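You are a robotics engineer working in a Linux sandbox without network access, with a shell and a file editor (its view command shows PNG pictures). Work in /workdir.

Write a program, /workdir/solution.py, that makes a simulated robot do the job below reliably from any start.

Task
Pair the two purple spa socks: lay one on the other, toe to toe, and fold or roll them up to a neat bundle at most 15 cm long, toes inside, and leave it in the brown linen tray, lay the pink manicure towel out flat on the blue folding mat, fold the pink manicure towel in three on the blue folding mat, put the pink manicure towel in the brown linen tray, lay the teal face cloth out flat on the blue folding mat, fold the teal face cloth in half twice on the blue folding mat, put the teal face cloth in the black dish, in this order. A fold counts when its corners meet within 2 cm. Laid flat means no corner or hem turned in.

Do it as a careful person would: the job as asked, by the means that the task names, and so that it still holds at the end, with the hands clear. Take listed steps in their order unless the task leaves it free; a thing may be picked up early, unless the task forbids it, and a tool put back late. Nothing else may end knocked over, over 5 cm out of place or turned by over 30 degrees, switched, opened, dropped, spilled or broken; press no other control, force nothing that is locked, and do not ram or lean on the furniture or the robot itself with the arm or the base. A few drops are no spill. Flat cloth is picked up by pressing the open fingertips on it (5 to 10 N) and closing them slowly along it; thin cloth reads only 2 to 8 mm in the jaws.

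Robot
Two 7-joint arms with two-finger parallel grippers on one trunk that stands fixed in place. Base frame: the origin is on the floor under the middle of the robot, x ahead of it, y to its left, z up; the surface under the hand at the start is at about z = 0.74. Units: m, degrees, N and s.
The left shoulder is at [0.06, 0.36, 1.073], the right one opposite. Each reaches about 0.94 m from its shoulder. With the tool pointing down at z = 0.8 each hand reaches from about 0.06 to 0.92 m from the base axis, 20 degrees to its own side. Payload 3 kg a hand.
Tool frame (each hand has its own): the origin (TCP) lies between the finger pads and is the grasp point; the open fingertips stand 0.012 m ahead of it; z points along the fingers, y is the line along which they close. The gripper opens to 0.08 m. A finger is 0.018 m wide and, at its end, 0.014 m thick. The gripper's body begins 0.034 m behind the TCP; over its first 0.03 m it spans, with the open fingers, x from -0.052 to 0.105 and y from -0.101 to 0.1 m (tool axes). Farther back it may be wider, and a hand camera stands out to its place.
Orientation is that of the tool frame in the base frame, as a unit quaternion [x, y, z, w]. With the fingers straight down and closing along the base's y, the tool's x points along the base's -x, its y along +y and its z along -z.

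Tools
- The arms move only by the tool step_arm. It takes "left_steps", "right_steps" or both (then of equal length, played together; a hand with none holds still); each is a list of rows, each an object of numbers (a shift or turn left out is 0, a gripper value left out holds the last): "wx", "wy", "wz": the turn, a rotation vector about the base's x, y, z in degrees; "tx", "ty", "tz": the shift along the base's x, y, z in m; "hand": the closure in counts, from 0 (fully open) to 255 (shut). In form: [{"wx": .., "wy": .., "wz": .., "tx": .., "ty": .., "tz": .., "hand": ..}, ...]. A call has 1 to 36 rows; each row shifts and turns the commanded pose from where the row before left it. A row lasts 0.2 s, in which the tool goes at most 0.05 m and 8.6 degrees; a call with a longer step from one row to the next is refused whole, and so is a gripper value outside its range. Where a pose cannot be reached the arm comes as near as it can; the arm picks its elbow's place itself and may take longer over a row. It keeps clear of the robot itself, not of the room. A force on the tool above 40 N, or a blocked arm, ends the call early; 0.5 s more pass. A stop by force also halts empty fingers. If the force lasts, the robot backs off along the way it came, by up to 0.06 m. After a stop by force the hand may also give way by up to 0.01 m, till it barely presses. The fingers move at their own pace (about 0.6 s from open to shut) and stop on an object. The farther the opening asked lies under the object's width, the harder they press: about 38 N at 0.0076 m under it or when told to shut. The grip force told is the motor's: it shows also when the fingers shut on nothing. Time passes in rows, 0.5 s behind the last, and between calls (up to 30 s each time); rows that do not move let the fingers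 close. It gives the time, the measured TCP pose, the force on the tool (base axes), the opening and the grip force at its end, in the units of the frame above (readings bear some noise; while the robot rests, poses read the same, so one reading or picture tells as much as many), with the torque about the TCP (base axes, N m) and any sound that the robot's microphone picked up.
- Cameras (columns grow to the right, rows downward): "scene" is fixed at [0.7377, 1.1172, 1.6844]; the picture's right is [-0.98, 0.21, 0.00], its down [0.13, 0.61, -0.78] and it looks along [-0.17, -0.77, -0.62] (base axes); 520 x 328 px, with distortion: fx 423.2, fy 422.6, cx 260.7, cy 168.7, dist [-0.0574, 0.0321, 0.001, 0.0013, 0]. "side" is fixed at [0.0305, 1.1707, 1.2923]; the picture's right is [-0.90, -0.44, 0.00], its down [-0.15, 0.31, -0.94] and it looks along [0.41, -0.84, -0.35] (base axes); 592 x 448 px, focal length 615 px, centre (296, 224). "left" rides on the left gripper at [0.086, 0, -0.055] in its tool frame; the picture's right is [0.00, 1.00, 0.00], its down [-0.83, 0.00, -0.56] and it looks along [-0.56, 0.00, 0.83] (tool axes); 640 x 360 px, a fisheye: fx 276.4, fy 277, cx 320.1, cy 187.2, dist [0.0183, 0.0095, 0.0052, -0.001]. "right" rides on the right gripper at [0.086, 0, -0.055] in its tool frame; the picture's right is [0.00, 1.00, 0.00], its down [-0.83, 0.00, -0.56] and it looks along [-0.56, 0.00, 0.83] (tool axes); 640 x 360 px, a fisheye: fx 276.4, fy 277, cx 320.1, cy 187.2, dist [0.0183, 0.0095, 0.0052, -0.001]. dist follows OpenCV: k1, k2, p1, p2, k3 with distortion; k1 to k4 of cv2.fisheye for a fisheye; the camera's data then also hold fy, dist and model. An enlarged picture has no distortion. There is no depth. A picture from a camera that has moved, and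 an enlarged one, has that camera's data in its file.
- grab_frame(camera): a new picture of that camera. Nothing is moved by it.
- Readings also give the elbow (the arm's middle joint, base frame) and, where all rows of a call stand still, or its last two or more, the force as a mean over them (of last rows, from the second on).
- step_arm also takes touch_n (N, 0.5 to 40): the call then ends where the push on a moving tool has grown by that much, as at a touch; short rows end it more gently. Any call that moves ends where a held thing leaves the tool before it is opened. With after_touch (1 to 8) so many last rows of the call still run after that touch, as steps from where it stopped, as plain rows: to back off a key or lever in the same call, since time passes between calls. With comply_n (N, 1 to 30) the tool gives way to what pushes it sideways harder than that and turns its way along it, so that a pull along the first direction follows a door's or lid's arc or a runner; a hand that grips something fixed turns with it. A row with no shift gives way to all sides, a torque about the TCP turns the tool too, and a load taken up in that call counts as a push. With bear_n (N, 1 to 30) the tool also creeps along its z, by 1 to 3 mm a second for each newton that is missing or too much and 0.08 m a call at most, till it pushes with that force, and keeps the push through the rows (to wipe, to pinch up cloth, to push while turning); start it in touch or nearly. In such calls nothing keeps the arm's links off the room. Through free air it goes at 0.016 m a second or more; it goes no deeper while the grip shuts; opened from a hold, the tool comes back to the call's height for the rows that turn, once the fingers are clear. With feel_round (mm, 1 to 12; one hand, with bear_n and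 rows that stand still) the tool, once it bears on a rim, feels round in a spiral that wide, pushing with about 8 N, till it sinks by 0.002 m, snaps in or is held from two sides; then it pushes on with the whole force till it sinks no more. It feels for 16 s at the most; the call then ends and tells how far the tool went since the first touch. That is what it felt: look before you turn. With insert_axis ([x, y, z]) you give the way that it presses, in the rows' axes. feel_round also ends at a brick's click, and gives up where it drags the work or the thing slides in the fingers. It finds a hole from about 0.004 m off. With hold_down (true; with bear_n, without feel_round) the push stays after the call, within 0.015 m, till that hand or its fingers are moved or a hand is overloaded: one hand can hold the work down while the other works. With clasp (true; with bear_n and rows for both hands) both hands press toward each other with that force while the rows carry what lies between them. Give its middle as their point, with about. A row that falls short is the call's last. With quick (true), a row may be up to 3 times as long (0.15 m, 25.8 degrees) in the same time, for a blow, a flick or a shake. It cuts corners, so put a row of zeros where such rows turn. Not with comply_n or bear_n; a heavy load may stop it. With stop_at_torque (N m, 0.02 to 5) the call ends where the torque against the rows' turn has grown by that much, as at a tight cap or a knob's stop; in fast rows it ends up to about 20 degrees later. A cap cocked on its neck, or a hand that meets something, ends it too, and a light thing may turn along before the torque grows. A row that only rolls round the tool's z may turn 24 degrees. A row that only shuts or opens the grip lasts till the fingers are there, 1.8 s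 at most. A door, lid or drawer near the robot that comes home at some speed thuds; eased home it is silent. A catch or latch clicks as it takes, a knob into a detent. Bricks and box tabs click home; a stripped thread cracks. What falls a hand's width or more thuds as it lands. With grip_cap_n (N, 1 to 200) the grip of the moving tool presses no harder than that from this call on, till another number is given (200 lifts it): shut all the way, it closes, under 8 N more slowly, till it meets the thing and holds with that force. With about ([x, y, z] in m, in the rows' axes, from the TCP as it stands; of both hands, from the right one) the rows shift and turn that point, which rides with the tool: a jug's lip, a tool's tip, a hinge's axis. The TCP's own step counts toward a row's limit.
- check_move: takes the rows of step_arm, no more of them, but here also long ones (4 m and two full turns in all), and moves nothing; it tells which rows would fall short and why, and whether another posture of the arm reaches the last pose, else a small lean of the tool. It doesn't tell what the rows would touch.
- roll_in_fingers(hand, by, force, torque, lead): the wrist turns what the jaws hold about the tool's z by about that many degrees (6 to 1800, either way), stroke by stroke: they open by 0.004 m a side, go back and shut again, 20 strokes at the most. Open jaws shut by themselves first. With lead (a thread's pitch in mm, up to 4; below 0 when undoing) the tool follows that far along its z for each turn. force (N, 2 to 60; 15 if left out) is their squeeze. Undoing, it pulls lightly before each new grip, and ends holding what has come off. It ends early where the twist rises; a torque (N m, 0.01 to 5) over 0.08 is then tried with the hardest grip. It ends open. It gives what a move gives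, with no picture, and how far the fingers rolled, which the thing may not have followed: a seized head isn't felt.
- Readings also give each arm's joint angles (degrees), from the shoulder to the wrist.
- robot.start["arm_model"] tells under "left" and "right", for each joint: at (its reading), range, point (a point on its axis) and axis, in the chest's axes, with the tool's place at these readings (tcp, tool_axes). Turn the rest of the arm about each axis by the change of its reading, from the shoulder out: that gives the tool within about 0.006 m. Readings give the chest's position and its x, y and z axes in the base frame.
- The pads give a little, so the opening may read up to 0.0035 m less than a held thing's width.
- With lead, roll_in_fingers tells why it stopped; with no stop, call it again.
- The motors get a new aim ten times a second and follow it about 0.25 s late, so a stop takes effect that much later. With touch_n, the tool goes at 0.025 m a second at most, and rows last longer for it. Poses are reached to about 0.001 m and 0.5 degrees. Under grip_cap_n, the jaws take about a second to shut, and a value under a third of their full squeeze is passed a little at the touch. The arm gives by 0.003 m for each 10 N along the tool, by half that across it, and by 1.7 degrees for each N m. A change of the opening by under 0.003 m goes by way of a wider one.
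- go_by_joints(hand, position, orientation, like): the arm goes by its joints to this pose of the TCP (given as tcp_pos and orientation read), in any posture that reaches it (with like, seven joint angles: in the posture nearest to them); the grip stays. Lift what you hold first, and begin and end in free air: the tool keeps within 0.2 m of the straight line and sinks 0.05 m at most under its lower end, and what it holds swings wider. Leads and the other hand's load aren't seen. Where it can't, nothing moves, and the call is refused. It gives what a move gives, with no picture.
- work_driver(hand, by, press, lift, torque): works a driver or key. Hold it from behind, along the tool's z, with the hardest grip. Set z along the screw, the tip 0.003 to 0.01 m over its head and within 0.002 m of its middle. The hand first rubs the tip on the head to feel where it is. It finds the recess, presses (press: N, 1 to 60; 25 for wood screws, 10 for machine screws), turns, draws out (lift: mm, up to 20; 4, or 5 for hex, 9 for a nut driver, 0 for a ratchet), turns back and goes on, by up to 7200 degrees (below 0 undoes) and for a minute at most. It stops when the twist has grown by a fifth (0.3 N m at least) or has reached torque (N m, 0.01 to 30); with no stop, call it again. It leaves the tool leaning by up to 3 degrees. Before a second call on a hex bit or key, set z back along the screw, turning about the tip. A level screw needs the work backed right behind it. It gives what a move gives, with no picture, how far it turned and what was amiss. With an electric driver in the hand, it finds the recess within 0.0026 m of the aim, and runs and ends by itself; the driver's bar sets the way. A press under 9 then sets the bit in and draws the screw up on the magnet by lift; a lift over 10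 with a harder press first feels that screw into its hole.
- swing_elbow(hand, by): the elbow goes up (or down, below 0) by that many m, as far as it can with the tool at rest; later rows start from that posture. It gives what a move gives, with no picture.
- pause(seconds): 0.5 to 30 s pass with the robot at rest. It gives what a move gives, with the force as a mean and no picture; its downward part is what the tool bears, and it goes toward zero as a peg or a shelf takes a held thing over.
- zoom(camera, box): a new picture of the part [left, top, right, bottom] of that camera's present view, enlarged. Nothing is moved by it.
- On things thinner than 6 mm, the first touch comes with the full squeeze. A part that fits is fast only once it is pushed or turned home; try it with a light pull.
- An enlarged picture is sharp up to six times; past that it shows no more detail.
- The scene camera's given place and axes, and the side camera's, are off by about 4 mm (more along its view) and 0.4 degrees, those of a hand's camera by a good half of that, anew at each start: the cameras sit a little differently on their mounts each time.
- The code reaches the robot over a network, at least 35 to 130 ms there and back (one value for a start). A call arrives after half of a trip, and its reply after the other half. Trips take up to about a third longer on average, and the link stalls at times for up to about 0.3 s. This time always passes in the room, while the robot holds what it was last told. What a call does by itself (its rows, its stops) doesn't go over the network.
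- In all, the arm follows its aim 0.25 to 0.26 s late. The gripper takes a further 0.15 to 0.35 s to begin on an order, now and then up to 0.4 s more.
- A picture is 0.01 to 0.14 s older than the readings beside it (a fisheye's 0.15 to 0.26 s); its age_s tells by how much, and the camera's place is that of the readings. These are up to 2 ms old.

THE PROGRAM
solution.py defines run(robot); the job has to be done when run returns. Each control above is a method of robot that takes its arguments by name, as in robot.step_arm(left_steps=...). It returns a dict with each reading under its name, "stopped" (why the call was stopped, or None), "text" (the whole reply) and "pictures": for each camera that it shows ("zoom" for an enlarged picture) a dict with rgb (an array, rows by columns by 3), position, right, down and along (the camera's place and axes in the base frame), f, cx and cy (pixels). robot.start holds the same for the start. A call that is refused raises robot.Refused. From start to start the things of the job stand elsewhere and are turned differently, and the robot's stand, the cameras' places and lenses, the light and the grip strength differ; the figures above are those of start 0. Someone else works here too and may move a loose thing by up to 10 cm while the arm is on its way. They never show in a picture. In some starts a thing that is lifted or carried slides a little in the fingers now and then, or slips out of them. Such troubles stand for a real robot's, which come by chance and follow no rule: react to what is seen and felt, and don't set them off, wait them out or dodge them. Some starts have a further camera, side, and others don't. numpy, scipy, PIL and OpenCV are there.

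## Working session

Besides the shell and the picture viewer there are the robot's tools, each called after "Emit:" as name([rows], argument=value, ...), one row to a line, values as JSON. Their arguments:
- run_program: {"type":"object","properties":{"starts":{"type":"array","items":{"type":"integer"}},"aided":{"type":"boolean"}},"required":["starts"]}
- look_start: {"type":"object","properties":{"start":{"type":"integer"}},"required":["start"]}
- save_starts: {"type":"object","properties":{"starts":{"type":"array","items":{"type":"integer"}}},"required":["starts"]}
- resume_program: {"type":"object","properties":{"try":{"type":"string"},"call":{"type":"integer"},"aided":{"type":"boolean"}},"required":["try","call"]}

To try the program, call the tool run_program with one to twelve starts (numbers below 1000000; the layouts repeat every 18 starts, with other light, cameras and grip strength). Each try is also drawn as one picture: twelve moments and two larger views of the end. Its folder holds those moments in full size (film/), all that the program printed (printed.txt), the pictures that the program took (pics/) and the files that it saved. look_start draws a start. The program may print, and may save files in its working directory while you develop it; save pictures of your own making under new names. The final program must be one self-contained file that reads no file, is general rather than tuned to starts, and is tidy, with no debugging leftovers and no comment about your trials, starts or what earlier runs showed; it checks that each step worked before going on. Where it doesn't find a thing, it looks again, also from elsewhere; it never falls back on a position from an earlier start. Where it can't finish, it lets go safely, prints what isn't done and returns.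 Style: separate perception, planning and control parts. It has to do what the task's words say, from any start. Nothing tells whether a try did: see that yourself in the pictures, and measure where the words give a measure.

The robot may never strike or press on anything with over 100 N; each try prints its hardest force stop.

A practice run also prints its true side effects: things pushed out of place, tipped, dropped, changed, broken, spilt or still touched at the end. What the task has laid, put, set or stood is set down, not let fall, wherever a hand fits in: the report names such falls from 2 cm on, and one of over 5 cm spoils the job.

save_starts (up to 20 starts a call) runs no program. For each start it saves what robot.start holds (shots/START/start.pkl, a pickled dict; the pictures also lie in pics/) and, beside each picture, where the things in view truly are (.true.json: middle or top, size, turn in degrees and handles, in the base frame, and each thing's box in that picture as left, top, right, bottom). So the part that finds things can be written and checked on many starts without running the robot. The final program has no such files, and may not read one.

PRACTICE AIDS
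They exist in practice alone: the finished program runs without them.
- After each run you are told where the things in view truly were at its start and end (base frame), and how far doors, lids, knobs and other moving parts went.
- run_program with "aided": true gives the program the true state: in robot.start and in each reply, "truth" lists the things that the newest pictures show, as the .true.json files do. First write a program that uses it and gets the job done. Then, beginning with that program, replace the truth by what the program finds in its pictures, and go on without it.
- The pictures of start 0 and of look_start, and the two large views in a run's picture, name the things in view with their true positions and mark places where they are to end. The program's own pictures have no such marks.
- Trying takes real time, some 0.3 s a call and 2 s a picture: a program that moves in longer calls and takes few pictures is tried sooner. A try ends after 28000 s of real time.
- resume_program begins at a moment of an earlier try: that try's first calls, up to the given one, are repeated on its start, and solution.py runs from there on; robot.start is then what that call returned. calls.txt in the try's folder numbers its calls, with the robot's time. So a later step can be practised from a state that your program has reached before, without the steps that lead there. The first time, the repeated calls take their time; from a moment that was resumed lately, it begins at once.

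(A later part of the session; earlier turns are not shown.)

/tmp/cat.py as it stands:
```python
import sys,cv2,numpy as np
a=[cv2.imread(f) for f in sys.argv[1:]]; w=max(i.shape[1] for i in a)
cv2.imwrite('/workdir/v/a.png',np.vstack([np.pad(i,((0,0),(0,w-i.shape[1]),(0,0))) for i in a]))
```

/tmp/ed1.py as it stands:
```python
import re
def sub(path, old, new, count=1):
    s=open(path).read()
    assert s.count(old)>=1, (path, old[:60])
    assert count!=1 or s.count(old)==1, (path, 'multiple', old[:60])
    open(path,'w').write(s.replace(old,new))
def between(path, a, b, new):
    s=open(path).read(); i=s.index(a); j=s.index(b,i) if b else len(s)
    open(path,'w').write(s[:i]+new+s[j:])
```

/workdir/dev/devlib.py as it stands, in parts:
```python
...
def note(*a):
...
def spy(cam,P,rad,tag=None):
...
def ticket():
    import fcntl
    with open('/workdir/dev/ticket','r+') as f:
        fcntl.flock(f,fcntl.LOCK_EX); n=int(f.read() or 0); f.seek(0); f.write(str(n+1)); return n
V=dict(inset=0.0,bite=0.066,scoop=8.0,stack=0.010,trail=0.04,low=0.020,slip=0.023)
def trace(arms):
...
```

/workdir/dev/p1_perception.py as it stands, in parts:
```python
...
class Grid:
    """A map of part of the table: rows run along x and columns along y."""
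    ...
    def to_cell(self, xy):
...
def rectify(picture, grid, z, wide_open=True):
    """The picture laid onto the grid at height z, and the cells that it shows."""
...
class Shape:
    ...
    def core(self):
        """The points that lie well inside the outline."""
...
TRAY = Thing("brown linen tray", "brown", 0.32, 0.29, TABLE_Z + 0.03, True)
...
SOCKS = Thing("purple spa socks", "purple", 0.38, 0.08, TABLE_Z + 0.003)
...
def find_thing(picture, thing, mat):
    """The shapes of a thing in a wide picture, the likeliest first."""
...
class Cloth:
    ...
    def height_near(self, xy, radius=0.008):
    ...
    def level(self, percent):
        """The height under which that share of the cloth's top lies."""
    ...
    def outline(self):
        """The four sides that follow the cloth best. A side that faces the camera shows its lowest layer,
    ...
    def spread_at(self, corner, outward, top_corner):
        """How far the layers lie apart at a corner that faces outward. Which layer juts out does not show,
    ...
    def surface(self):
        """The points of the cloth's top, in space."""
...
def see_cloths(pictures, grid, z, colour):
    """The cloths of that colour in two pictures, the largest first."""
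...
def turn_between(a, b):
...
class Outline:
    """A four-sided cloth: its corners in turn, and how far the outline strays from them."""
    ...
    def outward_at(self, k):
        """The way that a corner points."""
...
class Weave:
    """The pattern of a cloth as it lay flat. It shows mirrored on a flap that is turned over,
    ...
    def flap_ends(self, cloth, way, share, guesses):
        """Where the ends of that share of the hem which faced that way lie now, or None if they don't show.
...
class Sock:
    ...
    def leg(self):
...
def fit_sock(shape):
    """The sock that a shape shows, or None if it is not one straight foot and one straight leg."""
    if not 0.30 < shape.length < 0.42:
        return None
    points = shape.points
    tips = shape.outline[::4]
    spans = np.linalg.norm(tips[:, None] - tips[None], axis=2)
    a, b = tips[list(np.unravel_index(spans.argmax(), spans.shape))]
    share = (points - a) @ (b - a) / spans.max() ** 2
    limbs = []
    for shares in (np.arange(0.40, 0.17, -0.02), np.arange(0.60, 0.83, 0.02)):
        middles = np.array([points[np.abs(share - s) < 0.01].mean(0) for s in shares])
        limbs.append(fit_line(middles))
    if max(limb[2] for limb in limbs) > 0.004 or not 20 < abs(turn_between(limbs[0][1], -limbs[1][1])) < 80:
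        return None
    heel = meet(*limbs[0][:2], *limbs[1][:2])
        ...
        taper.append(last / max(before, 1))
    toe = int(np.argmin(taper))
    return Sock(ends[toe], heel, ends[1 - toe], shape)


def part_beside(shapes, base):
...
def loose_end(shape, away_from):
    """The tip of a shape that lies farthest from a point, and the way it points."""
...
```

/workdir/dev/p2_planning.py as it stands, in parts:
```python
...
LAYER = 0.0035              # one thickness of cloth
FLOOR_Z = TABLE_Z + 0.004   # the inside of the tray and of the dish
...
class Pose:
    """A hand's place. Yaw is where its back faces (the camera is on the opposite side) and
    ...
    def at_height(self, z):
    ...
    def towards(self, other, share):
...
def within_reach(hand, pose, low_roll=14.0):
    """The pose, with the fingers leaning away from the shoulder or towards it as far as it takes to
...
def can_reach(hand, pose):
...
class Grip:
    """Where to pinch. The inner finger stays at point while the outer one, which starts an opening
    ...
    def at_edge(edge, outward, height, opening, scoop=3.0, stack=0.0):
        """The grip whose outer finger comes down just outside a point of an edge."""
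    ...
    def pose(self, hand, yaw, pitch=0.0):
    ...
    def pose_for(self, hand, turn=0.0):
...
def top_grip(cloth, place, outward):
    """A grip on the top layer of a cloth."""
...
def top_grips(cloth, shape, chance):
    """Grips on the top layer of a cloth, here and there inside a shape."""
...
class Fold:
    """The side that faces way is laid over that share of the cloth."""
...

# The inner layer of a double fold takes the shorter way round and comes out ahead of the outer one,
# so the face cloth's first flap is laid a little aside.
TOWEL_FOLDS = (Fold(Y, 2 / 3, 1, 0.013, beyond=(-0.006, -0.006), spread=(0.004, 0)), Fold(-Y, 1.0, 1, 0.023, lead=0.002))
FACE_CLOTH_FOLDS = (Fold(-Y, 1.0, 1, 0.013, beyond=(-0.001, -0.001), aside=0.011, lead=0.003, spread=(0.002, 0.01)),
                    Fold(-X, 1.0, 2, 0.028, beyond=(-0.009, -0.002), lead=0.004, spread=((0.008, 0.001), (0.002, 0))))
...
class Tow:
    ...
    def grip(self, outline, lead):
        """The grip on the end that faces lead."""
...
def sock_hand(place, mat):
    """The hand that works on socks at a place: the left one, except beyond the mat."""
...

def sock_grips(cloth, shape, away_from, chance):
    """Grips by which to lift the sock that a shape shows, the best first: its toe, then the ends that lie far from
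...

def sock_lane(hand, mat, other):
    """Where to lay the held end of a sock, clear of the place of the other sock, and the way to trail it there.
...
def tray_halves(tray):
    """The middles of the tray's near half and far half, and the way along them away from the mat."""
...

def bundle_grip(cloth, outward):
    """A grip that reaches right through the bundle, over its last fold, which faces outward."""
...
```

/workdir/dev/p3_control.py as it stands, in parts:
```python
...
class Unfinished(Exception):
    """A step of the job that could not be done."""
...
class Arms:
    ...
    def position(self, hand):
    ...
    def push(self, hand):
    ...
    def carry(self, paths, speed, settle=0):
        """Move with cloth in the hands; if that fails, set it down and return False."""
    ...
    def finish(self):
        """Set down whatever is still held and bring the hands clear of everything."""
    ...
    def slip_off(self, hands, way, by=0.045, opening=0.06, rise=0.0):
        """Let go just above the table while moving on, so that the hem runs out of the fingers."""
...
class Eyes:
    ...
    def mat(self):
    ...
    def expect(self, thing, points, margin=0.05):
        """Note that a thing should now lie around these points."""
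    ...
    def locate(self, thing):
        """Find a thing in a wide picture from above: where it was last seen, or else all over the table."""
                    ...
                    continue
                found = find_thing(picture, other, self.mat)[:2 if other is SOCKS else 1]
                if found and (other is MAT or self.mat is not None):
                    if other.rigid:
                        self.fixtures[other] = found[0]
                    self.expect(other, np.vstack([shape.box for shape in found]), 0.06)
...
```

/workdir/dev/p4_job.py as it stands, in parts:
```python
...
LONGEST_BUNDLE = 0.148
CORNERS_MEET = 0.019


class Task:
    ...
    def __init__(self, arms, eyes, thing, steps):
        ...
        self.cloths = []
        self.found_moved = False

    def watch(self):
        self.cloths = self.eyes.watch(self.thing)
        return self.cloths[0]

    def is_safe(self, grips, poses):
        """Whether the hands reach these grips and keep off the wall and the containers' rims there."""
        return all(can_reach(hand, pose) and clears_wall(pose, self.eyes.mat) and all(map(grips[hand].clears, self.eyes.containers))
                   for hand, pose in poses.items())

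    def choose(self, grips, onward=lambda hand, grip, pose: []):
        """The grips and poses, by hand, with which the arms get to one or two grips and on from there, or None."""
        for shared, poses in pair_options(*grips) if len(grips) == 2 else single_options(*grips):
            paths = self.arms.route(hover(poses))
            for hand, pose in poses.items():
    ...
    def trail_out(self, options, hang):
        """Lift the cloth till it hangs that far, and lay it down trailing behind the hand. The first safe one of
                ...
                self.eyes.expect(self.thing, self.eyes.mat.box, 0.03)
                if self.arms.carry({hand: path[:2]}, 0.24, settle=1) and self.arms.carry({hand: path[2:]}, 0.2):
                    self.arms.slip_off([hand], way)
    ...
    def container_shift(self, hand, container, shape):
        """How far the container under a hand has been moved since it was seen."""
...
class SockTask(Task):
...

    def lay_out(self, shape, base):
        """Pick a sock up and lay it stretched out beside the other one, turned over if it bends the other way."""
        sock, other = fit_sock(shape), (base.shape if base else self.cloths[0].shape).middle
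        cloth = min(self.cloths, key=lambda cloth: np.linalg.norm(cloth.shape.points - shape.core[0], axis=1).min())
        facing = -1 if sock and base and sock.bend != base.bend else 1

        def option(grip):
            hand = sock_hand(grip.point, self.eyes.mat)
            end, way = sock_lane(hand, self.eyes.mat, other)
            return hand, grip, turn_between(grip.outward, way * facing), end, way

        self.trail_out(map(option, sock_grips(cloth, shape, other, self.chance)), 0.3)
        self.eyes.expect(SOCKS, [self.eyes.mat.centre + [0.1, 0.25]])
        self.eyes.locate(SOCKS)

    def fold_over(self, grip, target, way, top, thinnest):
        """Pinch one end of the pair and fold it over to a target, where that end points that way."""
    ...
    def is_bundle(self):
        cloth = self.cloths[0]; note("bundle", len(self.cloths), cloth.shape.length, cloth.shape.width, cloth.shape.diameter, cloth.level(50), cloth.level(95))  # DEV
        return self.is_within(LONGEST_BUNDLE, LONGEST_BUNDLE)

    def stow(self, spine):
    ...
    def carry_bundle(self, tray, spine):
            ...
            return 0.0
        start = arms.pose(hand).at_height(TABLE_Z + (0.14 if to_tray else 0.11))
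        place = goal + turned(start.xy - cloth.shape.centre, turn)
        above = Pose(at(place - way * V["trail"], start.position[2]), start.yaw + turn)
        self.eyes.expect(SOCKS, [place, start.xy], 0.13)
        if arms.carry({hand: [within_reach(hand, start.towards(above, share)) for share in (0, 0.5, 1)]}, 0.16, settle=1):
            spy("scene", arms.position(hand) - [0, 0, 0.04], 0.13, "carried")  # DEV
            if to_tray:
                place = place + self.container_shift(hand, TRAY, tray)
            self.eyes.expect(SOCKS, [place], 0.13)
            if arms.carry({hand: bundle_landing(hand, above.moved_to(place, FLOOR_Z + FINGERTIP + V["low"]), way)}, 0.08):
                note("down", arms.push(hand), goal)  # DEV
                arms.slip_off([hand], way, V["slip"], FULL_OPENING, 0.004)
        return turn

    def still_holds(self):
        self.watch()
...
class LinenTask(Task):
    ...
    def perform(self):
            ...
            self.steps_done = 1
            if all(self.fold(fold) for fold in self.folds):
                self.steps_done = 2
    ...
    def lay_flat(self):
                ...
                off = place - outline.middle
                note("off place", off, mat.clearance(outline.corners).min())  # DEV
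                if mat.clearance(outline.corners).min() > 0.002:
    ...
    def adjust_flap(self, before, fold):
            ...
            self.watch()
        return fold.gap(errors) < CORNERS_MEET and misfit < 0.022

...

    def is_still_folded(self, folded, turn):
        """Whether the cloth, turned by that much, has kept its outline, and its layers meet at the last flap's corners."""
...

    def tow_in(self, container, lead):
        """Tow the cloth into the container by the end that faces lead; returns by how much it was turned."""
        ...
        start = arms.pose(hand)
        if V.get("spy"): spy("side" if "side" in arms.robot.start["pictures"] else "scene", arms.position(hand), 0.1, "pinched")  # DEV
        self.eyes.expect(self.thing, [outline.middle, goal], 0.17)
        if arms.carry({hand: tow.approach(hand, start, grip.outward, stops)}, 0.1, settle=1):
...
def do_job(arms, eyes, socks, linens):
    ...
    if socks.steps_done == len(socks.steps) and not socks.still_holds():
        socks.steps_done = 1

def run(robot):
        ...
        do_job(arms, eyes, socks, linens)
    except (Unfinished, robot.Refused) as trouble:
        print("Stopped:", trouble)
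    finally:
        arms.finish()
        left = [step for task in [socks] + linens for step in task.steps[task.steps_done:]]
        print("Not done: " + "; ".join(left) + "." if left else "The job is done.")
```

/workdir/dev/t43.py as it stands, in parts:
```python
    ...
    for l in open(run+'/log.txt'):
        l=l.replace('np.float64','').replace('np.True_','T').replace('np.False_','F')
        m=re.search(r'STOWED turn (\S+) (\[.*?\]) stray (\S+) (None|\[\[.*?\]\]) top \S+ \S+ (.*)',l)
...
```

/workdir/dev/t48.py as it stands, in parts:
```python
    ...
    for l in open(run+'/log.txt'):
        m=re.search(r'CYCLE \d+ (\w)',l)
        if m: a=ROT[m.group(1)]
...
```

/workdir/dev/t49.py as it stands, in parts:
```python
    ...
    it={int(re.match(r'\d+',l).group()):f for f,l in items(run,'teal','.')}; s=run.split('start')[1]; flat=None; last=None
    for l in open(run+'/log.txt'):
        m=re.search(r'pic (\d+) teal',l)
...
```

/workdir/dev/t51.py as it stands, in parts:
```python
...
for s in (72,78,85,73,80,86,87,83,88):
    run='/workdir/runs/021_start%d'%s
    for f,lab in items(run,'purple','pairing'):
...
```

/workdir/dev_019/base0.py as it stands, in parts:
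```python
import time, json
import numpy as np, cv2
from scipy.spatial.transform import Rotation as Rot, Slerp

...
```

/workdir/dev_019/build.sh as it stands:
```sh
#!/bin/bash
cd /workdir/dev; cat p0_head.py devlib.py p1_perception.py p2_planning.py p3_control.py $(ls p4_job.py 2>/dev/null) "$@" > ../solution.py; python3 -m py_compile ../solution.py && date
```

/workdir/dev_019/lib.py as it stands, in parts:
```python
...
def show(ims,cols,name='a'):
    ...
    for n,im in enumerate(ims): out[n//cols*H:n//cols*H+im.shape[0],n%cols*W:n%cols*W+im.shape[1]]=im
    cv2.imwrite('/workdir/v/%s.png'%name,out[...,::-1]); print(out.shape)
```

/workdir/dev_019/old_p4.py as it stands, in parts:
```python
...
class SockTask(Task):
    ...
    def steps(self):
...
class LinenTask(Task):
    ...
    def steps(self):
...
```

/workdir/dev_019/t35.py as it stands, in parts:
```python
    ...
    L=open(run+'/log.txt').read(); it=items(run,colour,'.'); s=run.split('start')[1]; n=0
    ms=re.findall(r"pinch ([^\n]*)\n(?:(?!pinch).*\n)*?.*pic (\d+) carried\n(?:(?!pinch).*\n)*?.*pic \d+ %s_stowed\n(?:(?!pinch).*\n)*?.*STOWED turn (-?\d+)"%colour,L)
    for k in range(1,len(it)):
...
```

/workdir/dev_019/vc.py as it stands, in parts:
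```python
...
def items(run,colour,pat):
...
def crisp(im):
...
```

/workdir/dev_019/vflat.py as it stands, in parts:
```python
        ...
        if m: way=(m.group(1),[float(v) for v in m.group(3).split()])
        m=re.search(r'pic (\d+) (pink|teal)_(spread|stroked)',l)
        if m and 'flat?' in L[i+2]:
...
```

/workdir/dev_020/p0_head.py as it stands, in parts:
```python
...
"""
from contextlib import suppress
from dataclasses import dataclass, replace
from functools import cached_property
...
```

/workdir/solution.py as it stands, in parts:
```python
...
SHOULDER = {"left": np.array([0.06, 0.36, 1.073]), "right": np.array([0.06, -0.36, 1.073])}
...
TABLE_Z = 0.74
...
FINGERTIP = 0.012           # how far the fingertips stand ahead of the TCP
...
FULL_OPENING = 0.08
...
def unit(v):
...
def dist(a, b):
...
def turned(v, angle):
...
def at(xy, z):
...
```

```bash
cd /workdir/dev; cat > /tmp/e23.py <<'EOF'
exec(open('/tmp/ed1.py').read())
P1,P2,P3,P4='p1_perception.py','p2_planning.py','p3_control.py','p4_job.py'
sub(P1,'''    """The sock that a shape shows, or None if it is not one straight foot and one straight leg."""''','''    """The sock that a shape shows, or None if it is not a straight foot with a round end and a straight leg with a square one."""''')
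sub(P1,'''    toe = int(np.argmin(taper))
    return Sock''','''    toe = int(np.argmin(taper))
    if max(taper) < max(0.75, min(taper) + 0.12) or min(dist(heel, end) for end in ends) < 0.13:
        return None
    return Sock''')
between(P2,'def sock_grips(','def sock_lane(','''def sock_grips(cloth, shape, other, chance):
    """Grips by which to lift the sock that a shape shows, the best first. That is its toe if it can be told, or else
    the end far from the robot, or far from the other sock if they touch. Of a heap the top alone is taken."""
    sock, is_apart, tops = fit_sock(shape), shape is cloth.shape, top_grips(cloth, shape, chance)
    ends = [loose_end(shape, place) for place in shape.middle + chance.normal(0, 0.04, (4, 2))]
    if is_apart and shape.length < 0.25:
        tops += [top_grip(cloth, tip - outward * 0.045, outward) for tip, outward in ends * 5]
        return [replace(grip, force=chance.uniform(2.5, 6.0)) for grip in chance.permutation(tops)]
    ends.insert(0, (sock.toe, sock.foot) if sock else loose_end(shape, shape.middle - X if is_apart else other))
    return [Grip.at_edge(tip, outward, max(cloth.height_near(tip - outward * 0.03), TABLE_Z + LAYER), 0.055)
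            for tip, outward in ends] + tops


''')
between(P2,'def bundle_grip(',None,'''def bundle_grip(cloth, spine):
    """A grip that gets under the bundle at its last fold, which faces the way spine."""
    points = cloth.surface[:, :2]
    middle = points.mean(0)
    edge = middle + spine * np.percentile((points - middle) @ spine, 99)
    return Grip.at_edge(edge, spine, TABLE_Z + 0.025, 0.062, 8.0, 0.01)


def bundle_route(grip, tray, mat):
    """The hand that takes the bundle, where it brings it, and whether that is in the tray.
    If not, it is a place on the bare table beside the mat that both hands reach."""
    near, _, way = tray_halves(tray)
    if dist(grip.point, SHOULDER["right"][:2]) < 0.8 and can_reach("right", grip.pose_for("right")):
        return "right", near - way * 0.02, True
    return "left", np.array([mat.centre[0] - 0.085, min(mat.centre[1] + mat.length / 2 + 0.06, grip.point[1] - 0.07)]), False


def bundle_landing(place, way, yaw):
    """Poses that set the bundle down while moving that way, so that what hangs from the fingers trails behind."""
    return [Pose(at(place - way * 0.045, FLOOR_Z + FINGERTIP + 0.078), yaw), Pose(at(place, FLOOR_Z + FINGERTIP + 0.022), yaw)]

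''')
sub(P3,'''                found = find_thing(picture, other, self.mat)[:2 if other is SOCKS else 1]
''','''                found = find_thing(picture, other, self.mat)[:2 if other is SOCKS else 1]
                if len(found) == 2 and dist(found[0].middle, found[1].middle) > 0.6:    # too far apart for one view
                    found = [min(found, key=lambda shape: shape.middle[1])]
''')
sub(P4,'0.24, settle=1) and self.arms.carry({hand: path[2:]}, 0.2)','0.24, settle=3) and self.arms.carry({hand: path[2:]}, 0.2)')
between(P4,'    def lay_out(','    def fold_over(','''    def lay_out(self, shape, base):
        """Pick a sock up and lay it stretched out beside the other one, turned over if it bends the other way."""
        sock, other = fit_sock(shape), (base.shape if base else self.cloths[0].shape).middle
        cloth = min(self.cloths, key=lambda cloth: np.linalg.norm(cloth.shape.points - shape.core[0], axis=1).min())

        def option(grip):
            hand = sock_hand(grip.point, self.eyes.mat)
            end, way = sock_lane(hand, self.eyes.mat, other)
            facing = sock.bend * base.bend if sock and base else np.copysign(1.0, grip.outward @ way)
            return hand, grip, turn_between(grip.outward, way * facing), end, way

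        self.trail_out(map(option, sock_grips(cloth, shape, other, self.chance)), 0.35)
        self.eyes.expect(SOCKS, [self.eyes.mat.centre + [0.1, 0.25]])
        self.eyes.locate(SOCKS)

''')
between(P4,'        start = arms.pose(hand).at_height(TABLE_Z + (0.14','        return turn\n\n    def still_holds','''        start = arms.pose(hand).at_height(TABLE_Z + (0.14 if to_tray else 0.11))
        place, yaw = goal + turned(start.xy - cloth.shape.centre, turn), start.yaw + turn
        above = bundle_landing(place, way, yaw)[0].at_height(start.position[2])
        self.eyes.expect(SOCKS, [place, start.xy], 0.13)
        if arms.carry({hand: [within_reach(hand, start.towards(above, share)) for share in (0, 0.5, 1)]}, 0.16, settle=1):
            spy("scene", arms.position(hand) - [0, 0, 0.04], 0.13, "carried")  # DEV
            if to_tray:
                place = place + self.container_shift(hand, TRAY, tray)
            self.eyes.expect(SOCKS, [place], 0.13)
            if arms.carry({hand: [within_reach(hand, pose, 8.0) for pose in bundle_landing(place, way, yaw)]}, 0.08):
                note("down", arms.push(hand), goal)  # DEV
                arms.slip_off([hand], way, 0.023, FULL_OPENING, 0.004)
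''')
sub('devlib.py','V=dict(inset=0.0,bite=0.066,scoop=8.0,stack=0.010,trail=0.04,low=0.020,slip=0.023)','V={}')
sub(P4,'''        if V.get("spy"): spy("side" if "side" in arms.robot.start["pictures"] else "scene", arms.position(hand), 0.1, "pinched")  # DEV
''','')
EOF
python3 /tmp/e23.py && ./build.sh r0.py && cat > t52.py <<'EOF'
# corner spread on the mat after the last fold and after stowing
import sys,glob,pickle,re,numpy as np,cv2
A=sys.argv[:]; sys.argv=['x']; sys.path.insert(0,'/workdir/dev'); from vc import *
from solution import *
def load(f,colour):
    p,m,h,z=pickle.load(open(f,'rb')); c=S.see_cloths(p,S.Grid(m,np.array(h),0.001),z,colour)[0]; c.p=p; return c
ROT={'A':90,'a':90,'B':90,'C':0,'D':180}; colour=A[2]; ims=[]
for run in sorted(sum((glob.glob('/workdir/runs/'+g) for g in A[1].split(',')),[])):
    it={int(re.match(r'\d+',l).group()):(f,l) for f,l in items(run,colour,'.')}; s=run.split('start')[1]; hist=[]; mode='C'; flat=None
    for l in open(run+'/log.txt'):
        m=re.search(r'CYCLE \d+ (\w)',l)
        if m: mode=m.group(1)
        m=re.search(r'pic (\d+) (pink|teal)',l)
        if m: cur=m.group(2)
        if m and cur==colour: hist.append(it[int(m.group(1))])
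        if 'off place' in l and hist and cur==colour: flat=hist[-1][0]
        m=re.search(r'STOWED turn (-?\d+)',l)
        if m and hist and cur==colour and hist[-1][1].endswith('stowed') and (colour=='pink' or mode in 'Aa'):
            way=-Y if colour=='pink' else turned(Y,ROT[mode]); layers=1 if colour=='pink' else 2; W=Weave(load(flat,colour)); res=[]
            for (f,lab),turn in ((hist[-2],0),(hist[-1],int(m.group(1)))):
                c=load(f,colour); now=Outline(c.outline.facing(turned(way,turn)),0); ends=W.flap_ends(c,way,1/layers,now.corners[[3,2]])
                if ends is None: res.append(None); continue
                r=[round(1000*c.spread_at(now.corners[k],now.outward_at(k),e)) for e,k in zip(ends,(3,2))][:3-layers]; res.append(r)
                for e,k,v in zip(ends,(3,2),r):
                    if turn and v>=int(A[3]):
                        px=220; g=S.Grid(now.corners[k],0.04,0.08/px); zz=c.level(30); im=crisp(S.rectify(c.p[0],g,zz)[0])[:px,:px].copy(); cv2.circle(im,tuple(int(x) for x in g.to_cell(e)),3,(255,0,0),-1); cv2.circle(im,tuple(int(x) for x in g.to_cell(e)),int(0.02/g.cell),(255,255,0),1)
                        d=unit(c.eye[:2]-now.corners[k])*dist(c.eye[:2],now.corners[k])*(zz-0.745)/(c.eye[2]-zz); cv2.line(im,(20,20),(20+int(d[1]/g.cell),20+int(d[0]/g.cell)),(0,255,0),2)
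                        cv2.putText(im,'%s %s k%d %d'%(s,lab[:3],k,v),(3,px-5),0,0.45,(255,255,0),1); ims.append(im)
            print(run[-11:],mode,hist[-1][1],res,'| was',l.strip().split(']')[-2][-10:])
C=7; ims+=[ims[0]*0]*(-len(ims)%C); cv2.imwrite('/workdir/v/%s.png'%colour,np.vstack([np.hstack(ims[i:i+C]) for i in range(0,len(ims),C)])[...,::-1])
EOF
(python3 t52.py '019_*,020_start75' pink 13 > /tmp/o1.txt &  python3 t52.py '020_*' teal 0 > /tmp/o2.txt; wait); cat /tmp/o1.txt /tmp/o2.txt; python3 /tmp/cat.py ../v/pink.png ../v/teal.png
```

```text
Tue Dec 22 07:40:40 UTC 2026
019_start72 C 22stowed [[9, 4], [20, 22]] | was 42 [18, 23
019_start72 C 37stowed [[4, 6], [10, 4]] | was 809 [10, 4
019_start73 C 31stowed [[5, 2], [10, 9]] | was 20 [10, 11
019_start77 C 26stowed [[5, 8], [12, 7]] | was 786 [12, 5
019_start80 C 21stowed [[8, 6], [10, 6]] | was 681 [10, 3
019_start81 C 21stowed [[5, 4], [3, 5]] | was 7654 [3, 3
019_start83 C 38stowed [[10, 4], [11, 4]] | was 7733 [7, 3
019_start85 C 23stowed [[14, 10], [17, 12]] | was 54 [17, 12
019_start86 C 26stowed [[3, 5], [6, 11]] | was 674 [6, 12
019_start87 C 40stowed [[9, 4], [16, 12]] | was 13 [15, 12
019_start89 C 24stowed [[5, 5], [19, 32]] | was 27 [15, 33
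019_start89 C 34stowed [[4, 4], [13, 6]] | was 727 [13, 3
020_start75 C 12stowed [[6, 4], [11, 7]] | was 797 [11, 3
020_start68 a 32stowed [[16], [10]] | was 863 [12, 6
020_start68 A 43stowed [[18], [27]] | was 56 [26, 30
020_start73 A 34stowed [[12], [15]] | was 95 [19, 14
020_start75 a 24stowed [[14], [15]] | was 56 [15, 10
020_start75 A 37stowed [[4], [48]] | was 893 [48, 9
020_start77 a 46stowed [[2], [2]] | was 7839 [3, 6
020_start78 a 19stowed [[7], [10]] | was 831 [10, 6
020_start81 a 33stowed [[20], [33]] | was 40 [35, 12
020_start81 A 43stowed [None, [16]] | was 843 [15, 4
020_start83 A 33stowed [[17], [20]] | was 838 [21, 5
020_start83 a 43stowed [[15], [13]] | was 70 [20, 13
020_start86 A 34stowed [[17], [22]] | was 814 [25, 8
020_start87 a 24stowed [[12], [21]] | was 901 [26, 7
```

View /workdir/v/a.png

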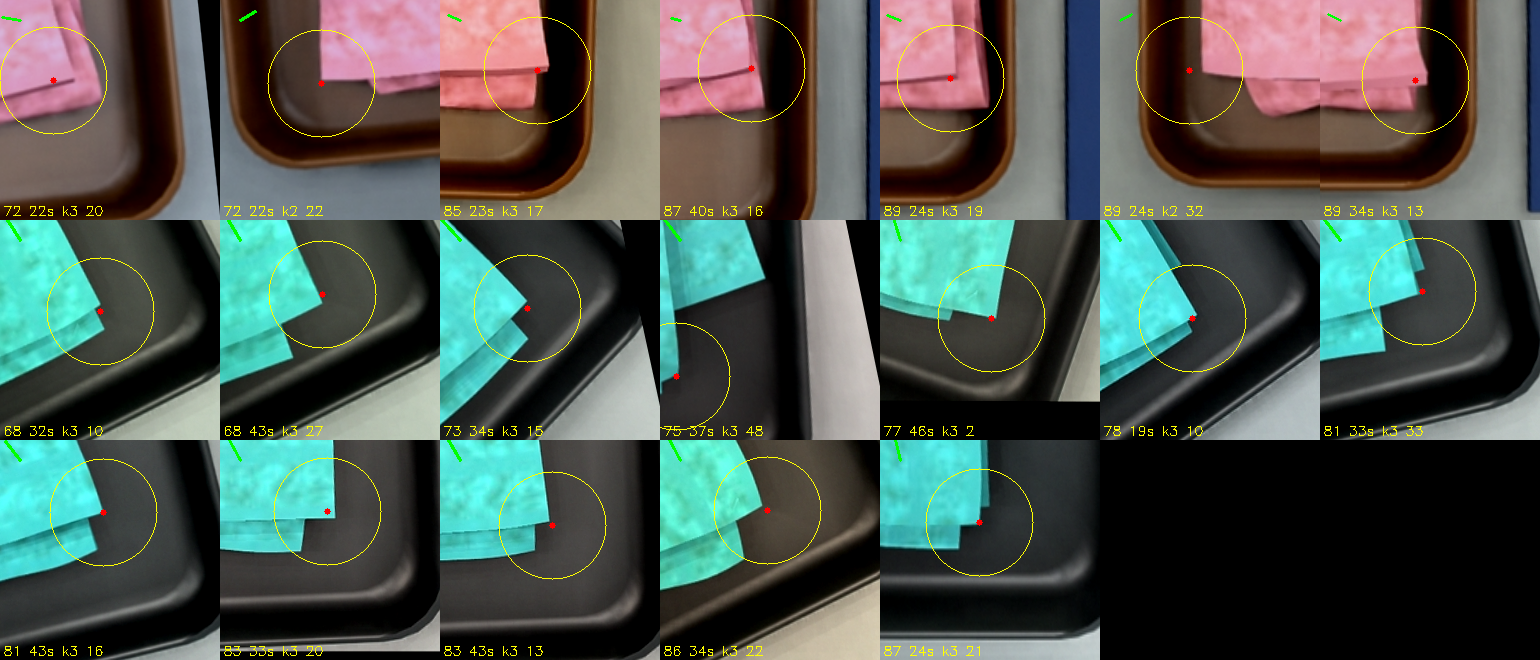

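```bash
cd /workdir/runs; for d in 019_start* 020_start75; do awk -v d=$d '/pic [0-9]+ teal/{t=1} /pic [0-9]+ pink/{t=0} !t&&/FLAP 0/{f0=$0} !t&&/FLAP 1/{f=$0} !t&&/pinch/{p=$0} !t&&/STOWED/{split(f0,c,"gap"); sub(/.*FLAP 0/,"",c[1]); split(f,a,"gap"); sub(/.*FLAP 1/,"",a[1]); g=$0; sub(/.*STOWED/,"",g); sub(/.*right.: /,"",p); print substr(d,10),c[1],a[1],"=>",g,p}' $d/log.txt; done | sed 's/\.0\b//g; s/np.float64//g' | cut -c1-220
```

```text
72  [[-3, -1], [-0, -1]]   [[-6, -3], [-1, -3]]  =>  turn -87 [-0.  4. 11. -8.] stray 0.0079 [[-12, 20], [-10, 3]] top 0.7640 0.7742 [18, 23] (0.7648, 0.0073, 30.7, 7.2)}
72  [[-0, 4], [0, 4]]   [[2, -4], [3, -4]]  =>  turn -83 [-1. -2.  1. -3.] stray 0.0063 [[-4, 2], [-5, -4]] top 0.7672 0.7809 [10, 4] (0.7647, 0.008, 30, 8)}
73  [[6, -1], [-1, -1]]   [[-1, -2], [-1, -2]]  =>  turn -89 [ 2. -4.  5.  9.] stray 0.0041 [[-11, 5], [-2, -2]] top 0.7578 0.7720 [10, 11] (0.7646, 0.0115, 28.9, 8.7)}
77  [[13, 3], [9, 3]]   [[-6, -0], [1, -0]]  =>  turn -88 [-1.  2.  4. -7.] stray 0.0054 [[-7, 2], [-1, -3]] top 0.7648 0.7786 [12, 5] (0.7638, 0.0088, 27.6, 6.1)}
80  [[-2, 1], [-3, 1]]   [[-7, -1], [-1, -1]]  =>  turn -89 [14.  4.  9. -5.] stray 0.0035 [[-5, 4], [-3, -6]] top 0.7600 0.7681 [10, 3] (0.7639, 0.008, 32.7, 6.2)}
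81  [[2, 2], [-6, 2]]   [[0, -1], [-2, -1]]  =>  turn -91 [-9.  3. 13. -3.] stray 0.0031 [[-1, 6], [-1, -6]] top 0.7573 0.7654 [3, 3] (0.7646, 0.0086, 21.6, 9.4)}
83  [[-0, 1], [-4, 1]]   [[-6, -2], [-4, -2]]  =>  turn -90 [-0. -3. 13. -3.] stray 0.0063 [[-7, 10], [-8, -2]] top 0.7589 0.7733 [7, 3] (0.7635, 0.0077, 25.8, 7.8)}
85  [[-1, 5], [3, 5]]   [[-2, 1], [-7, 1]]  =>  turn -91 [ 0. -3.  9.  5.] stray 0.0043 [[-14, 5], [-8, -4]] top 0.7589 0.7654 [17, 12] (0.7644, 0.0097, 38, 10.4)}
86  [[-1, -2], [-3, -2]]   [[-2, -1], [-3, -1]]  =>  turn -95 [ 5. -4.  5. -5.] stray 0.0028 [[-3, 3], [-1, -2]] top 0.7601 0.7674 [6, 12] (0.7638, 0.0102, 39.8, 5.1)}
87  [[-4, -1], [0, -1]]   [[-7, -2], [-7, -2]]  =>  turn -88 [-6.  3.  9. -9.] stray 0.0087 [[-15, 6], [-8, -1]] top 0.7572 0.7713 [15, 12] (0.7643, 0.0101, 32.4, 6.5)}
89  [[-3, -2], [2, -2]]   [[-1, 3], [-6, 3]]  =>  turn -89 [-4. -2.  1.  7.] stray 0.0105 [[-11, 14], [-14, 7]] top 0.7601 0.7727 [15, 33] (0.7636, 0.0086, 18.8, 7)}
89  [[-5, 1], [1, 1]]   [[-3, -1], [-1, -1]]  =>  turn -87 [-1. -1.  6.  4.] stray 0.0039 [[-11, 5], [-4, -3]] top 0.7597 0.7727 [13, 3] (0.764, 0.014, 21.6, 6.5)}
75  [[-2, -2], [-2, -2]]   [[5, 2], [2, 2]]  =>  turn -90 [-1. -2. 14. -6.] stray 0.0039 [[-2, 10], [-4, -7]] top 0.7656 0.7797 [11, 3] [278|789s] pic 10 pinched
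```

```bash
cd /workdir/dev; cat > /tmp/e24.py <<'EOF'
exec(open('/tmp/ed1.py').read())
P0,P1,P2,P3,P4='p0_head.py','p1_perception.py','p2_planning.py','p3_control.py','p4_job.py'
sub(P0,'from contextlib import suppress\n','import time\nfrom contextlib import suppress\n')
between(P2,'# The inner layer of a double fold','FACE_CLOTH_FOLDS = (','''# The towel's last flap falls back a little as it is towed. The inner layer of a double fold takes the shorter
# way round and comes out ahead of the outer one, so the face cloth's first flap is laid a little aside.
TOWEL_FOLDS = (Fold(Y, 2 / 3, 1, 0.013, beyond=(-0.006, -0.006), spread=(0.004, 0)),
               Fold(-Y, 1.0, 1, 0.023, beyond=(0.003, 0.003), aside=-0.002, lead=0.004))
''')
sub(P4,'''CORNERS_MEET = 0.019
''','''CORNERS_MEET = 0.019
PATIENCE = 9000             # seconds after which the job is given up
''')
sub(P4,'''        self.found_moved = False

    def watch(self):
''','''        self.found_moved = False
        self.deadline = time.monotonic() + PATIENCE

    def reach(self, count):
        """Note and tell that so many steps are done, which may be fewer than before."""
        if count > self.steps_done:
            print("Done:", self.steps[count - 1])
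        elif count < self.steps_done:
            print("To be done again:", self.steps[count])
        self.steps_done = count

    def watch(self):
        if time.monotonic() > self.deadline:
            raise Unfinished("the job takes too long")
''')
s=open(P4).read()
s=re.sub(r'(?m)^( {12,})self\.steps_done = (\d)$',r'\1self.reach(\2)',s).replace('socks.steps_done = 1','socks.reach(1)')
open(P4,'w').write(s)
sub(P4,'''        cloth = self.cloths[0]; note("bundle", len(self.cloths), cloth.shape.length, cloth.shape.width, cloth.shape.diameter, cloth.level(50), cloth.level(95))  # DEV
''','''        cloth = self.cloths[0]; note("bundle", len(self.cloths), cloth.shape.length, cloth.shape.width, cloth.shape.diameter, cloth.level(50), cloth.level(95))  # DEV
        print("  the socks are %.1f cm long" % (100 * self.cloths[0].shape.length))
''')
sub(P4,'if all(self.fold(fold) for fold in self.folds):','if all(self.fold(fold) for fold in self.folds) and self.corners_meet(0.0):')
between(P4,'    def is_still_folded(','    def tow_in(','''    def corners_meet(self, turn):
        """Whether the layers meet at the last flap's corners, with the cloth turned by that much."""
        cloth, fold = self.cloths[0], self.folds[-1]
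        now = Outline(cloth.outline.facing(turned(fold.way, turn)), 0)
        ends = self.weave.flap_ends(cloth, fold.way, 1 / fold.layers, now.corners[[3, 2]])
        if ends is None:
            return False
        gap = max(cloth.spread_at(now.corners[k], now.outward_at(k), end)
                  for end, k in zip(ends, (3, 2) if fold.layers == 1 else (3,)))
        print("  the corners lie %.1f cm apart" % (100 * gap))
        return gap < CORNERS_MEET

    def is_still_folded(self, folded, turn):
        """Whether the cloth, turned by that much, has kept its outline and its corners."""
        now = self.cloths[0].outline
        change = Outline(now.facing(turned(X, turn)), 0).sides - Outline(folded.facing(X), 0).sides
        return max(np.abs(change).max(), now.stray) < 0.018 and self.corners_meet(turn)

''')
sub(P4,'''        return fold.gap(errors) < CORNERS_MEET and misfit < 0.022''','''        print("  the flap lies %.1f cm from its place" % (100 * np.linalg.norm(errors, axis=1).max()))
        return fold.gap(errors) < CORNERS_MEET and misfit < 0.022''')
sub(P4,'    except (Unfinished, robot.Refused) as trouble:\n        print("Stopped:", trouble)\n    finally:\n        arms.finish()\n        left = [step for task in [socks] + linens for step in task.steps[task.steps_done:]]\n        print("Not done: " + "; ".join(left) + "." if left else "The job is done.")',
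 '    except Exception as trouble:    # whatever it is, the hands have to let go and get clear\n        print("Stopped:", trouble)\n    arms.finish()\n    left = [step for task in [socks] + linens for step in task.steps[task.steps_done:]]\n    print("Not done: " + "; ".join(left) + "." if left else "The job is done.")')
EOF
python3 /tmp/e24.py; cat > final.sh <<'EOF'
#!/bin/bash
cd /workdir/dev; cat p0_head.py p1_perception.py p2_planning.py p3_control.py p4_job.py | grep -v '# DEV$' > ../solution.py
python3 -m py_compile ../solution.py && python3 - <<'PY'
import ast,builtins,re
src=open('/workdir/solution.py').read(); t=ast.parse(src)
stores={n.id for n in ast.walk(t) if isinstance(n,ast.Name) and isinstance(n.ctx,ast.Store)}|{n.name for n in ast.walk(t) if isinstance(n,(ast.FunctionDef,ast.ClassDef,ast.ExceptHandler))}|{n.arg for n in ast.walk(t) if isinstance(n,ast.arg)}|{(a.asname or a.name) for n in ast.walk(t) if isinstance(n,(ast.Import,ast.ImportFrom)) for a in n.names}
loads={n.id for n in ast.walk(t) if isinstance(n,ast.Name) and isinstance(n.ctx,ast.Load)}; attrs={n.attr for n in ast.walk(t) if isinstance(n,ast.Attribute)}
print('undefined',loads-stores-set(dir(builtins))); print('unused',stores-loads-attrs-{None})
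print('lines',src.count('\n'),'long',[(i+1,len(l)) for i,l in enumerate(src.split('\n')) if len(l)>125])
PY
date
EOF
chmod +x final.sh; ./final.sh; ls ../runs/021_start72/pics | head -8; ls ../runs/021_start72/pics | wc -l; head -c 900 ../runs/021_start72/pics/$(ls ../runs/021_start72/pics | grep zoom | grep json | head -1); echo; head -20 ../runs/021_start72/calls.txt | cut -c1-160; df -h /workdir | tail -1; du -sh ../runs
```

```text
undefined set()
unused {'_', 'diameter'}
lines 2078 long [(402, 131), (595, 128), (648, 130), (698, 129), (880, 133), (1002, 130), (1115, 129), (1245, 127), (1381, 126), (1418, 128), (1637, 132), (1749, 129), (1750, 130), (1763, 128), (1952, 129), (1992, 133), (2047, 128)]
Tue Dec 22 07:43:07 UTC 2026
000_left.json
000_left.png
000_right.json
000_right.png
000_scene.json
000_scene.png
000_side.json
000_side.png
178
{"position": [0.4833, -0.13, 1.1735], "right": [0.0012, 1.0, -0.0004], "down": [0.9786, -0.0012, 0.2061], "along": [0.2061, -0.0006, -0.9786], "f": 408.9, "cx": 214.1, "cy": 463.8, "age_s": 0.164}
1 2.6 s step_arm
2 2.8 s grab_frame
3 4.8 s step_arm
4 4.9 s zoom
5 6.8 s step_arm
6 6.9 s zoom
7 10.3 s step_arm
8 10.4 s grab_frame
9 10.5 s zoom
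10 12.4 s step_arm
11 12.5 s zoom
12 16.1 s step_arm
13 16.2 s zoom
14 18.0 s step_arm
15 18.2 s zoom
16 21.6 s step_arm
17 21.7 s grab_frame
18 22.7 s step_arm
19 24.6 s step_arm
20 26.3 s step_arm
/dev/vda        252G   18G   65G  21% /
16G	../runs
```

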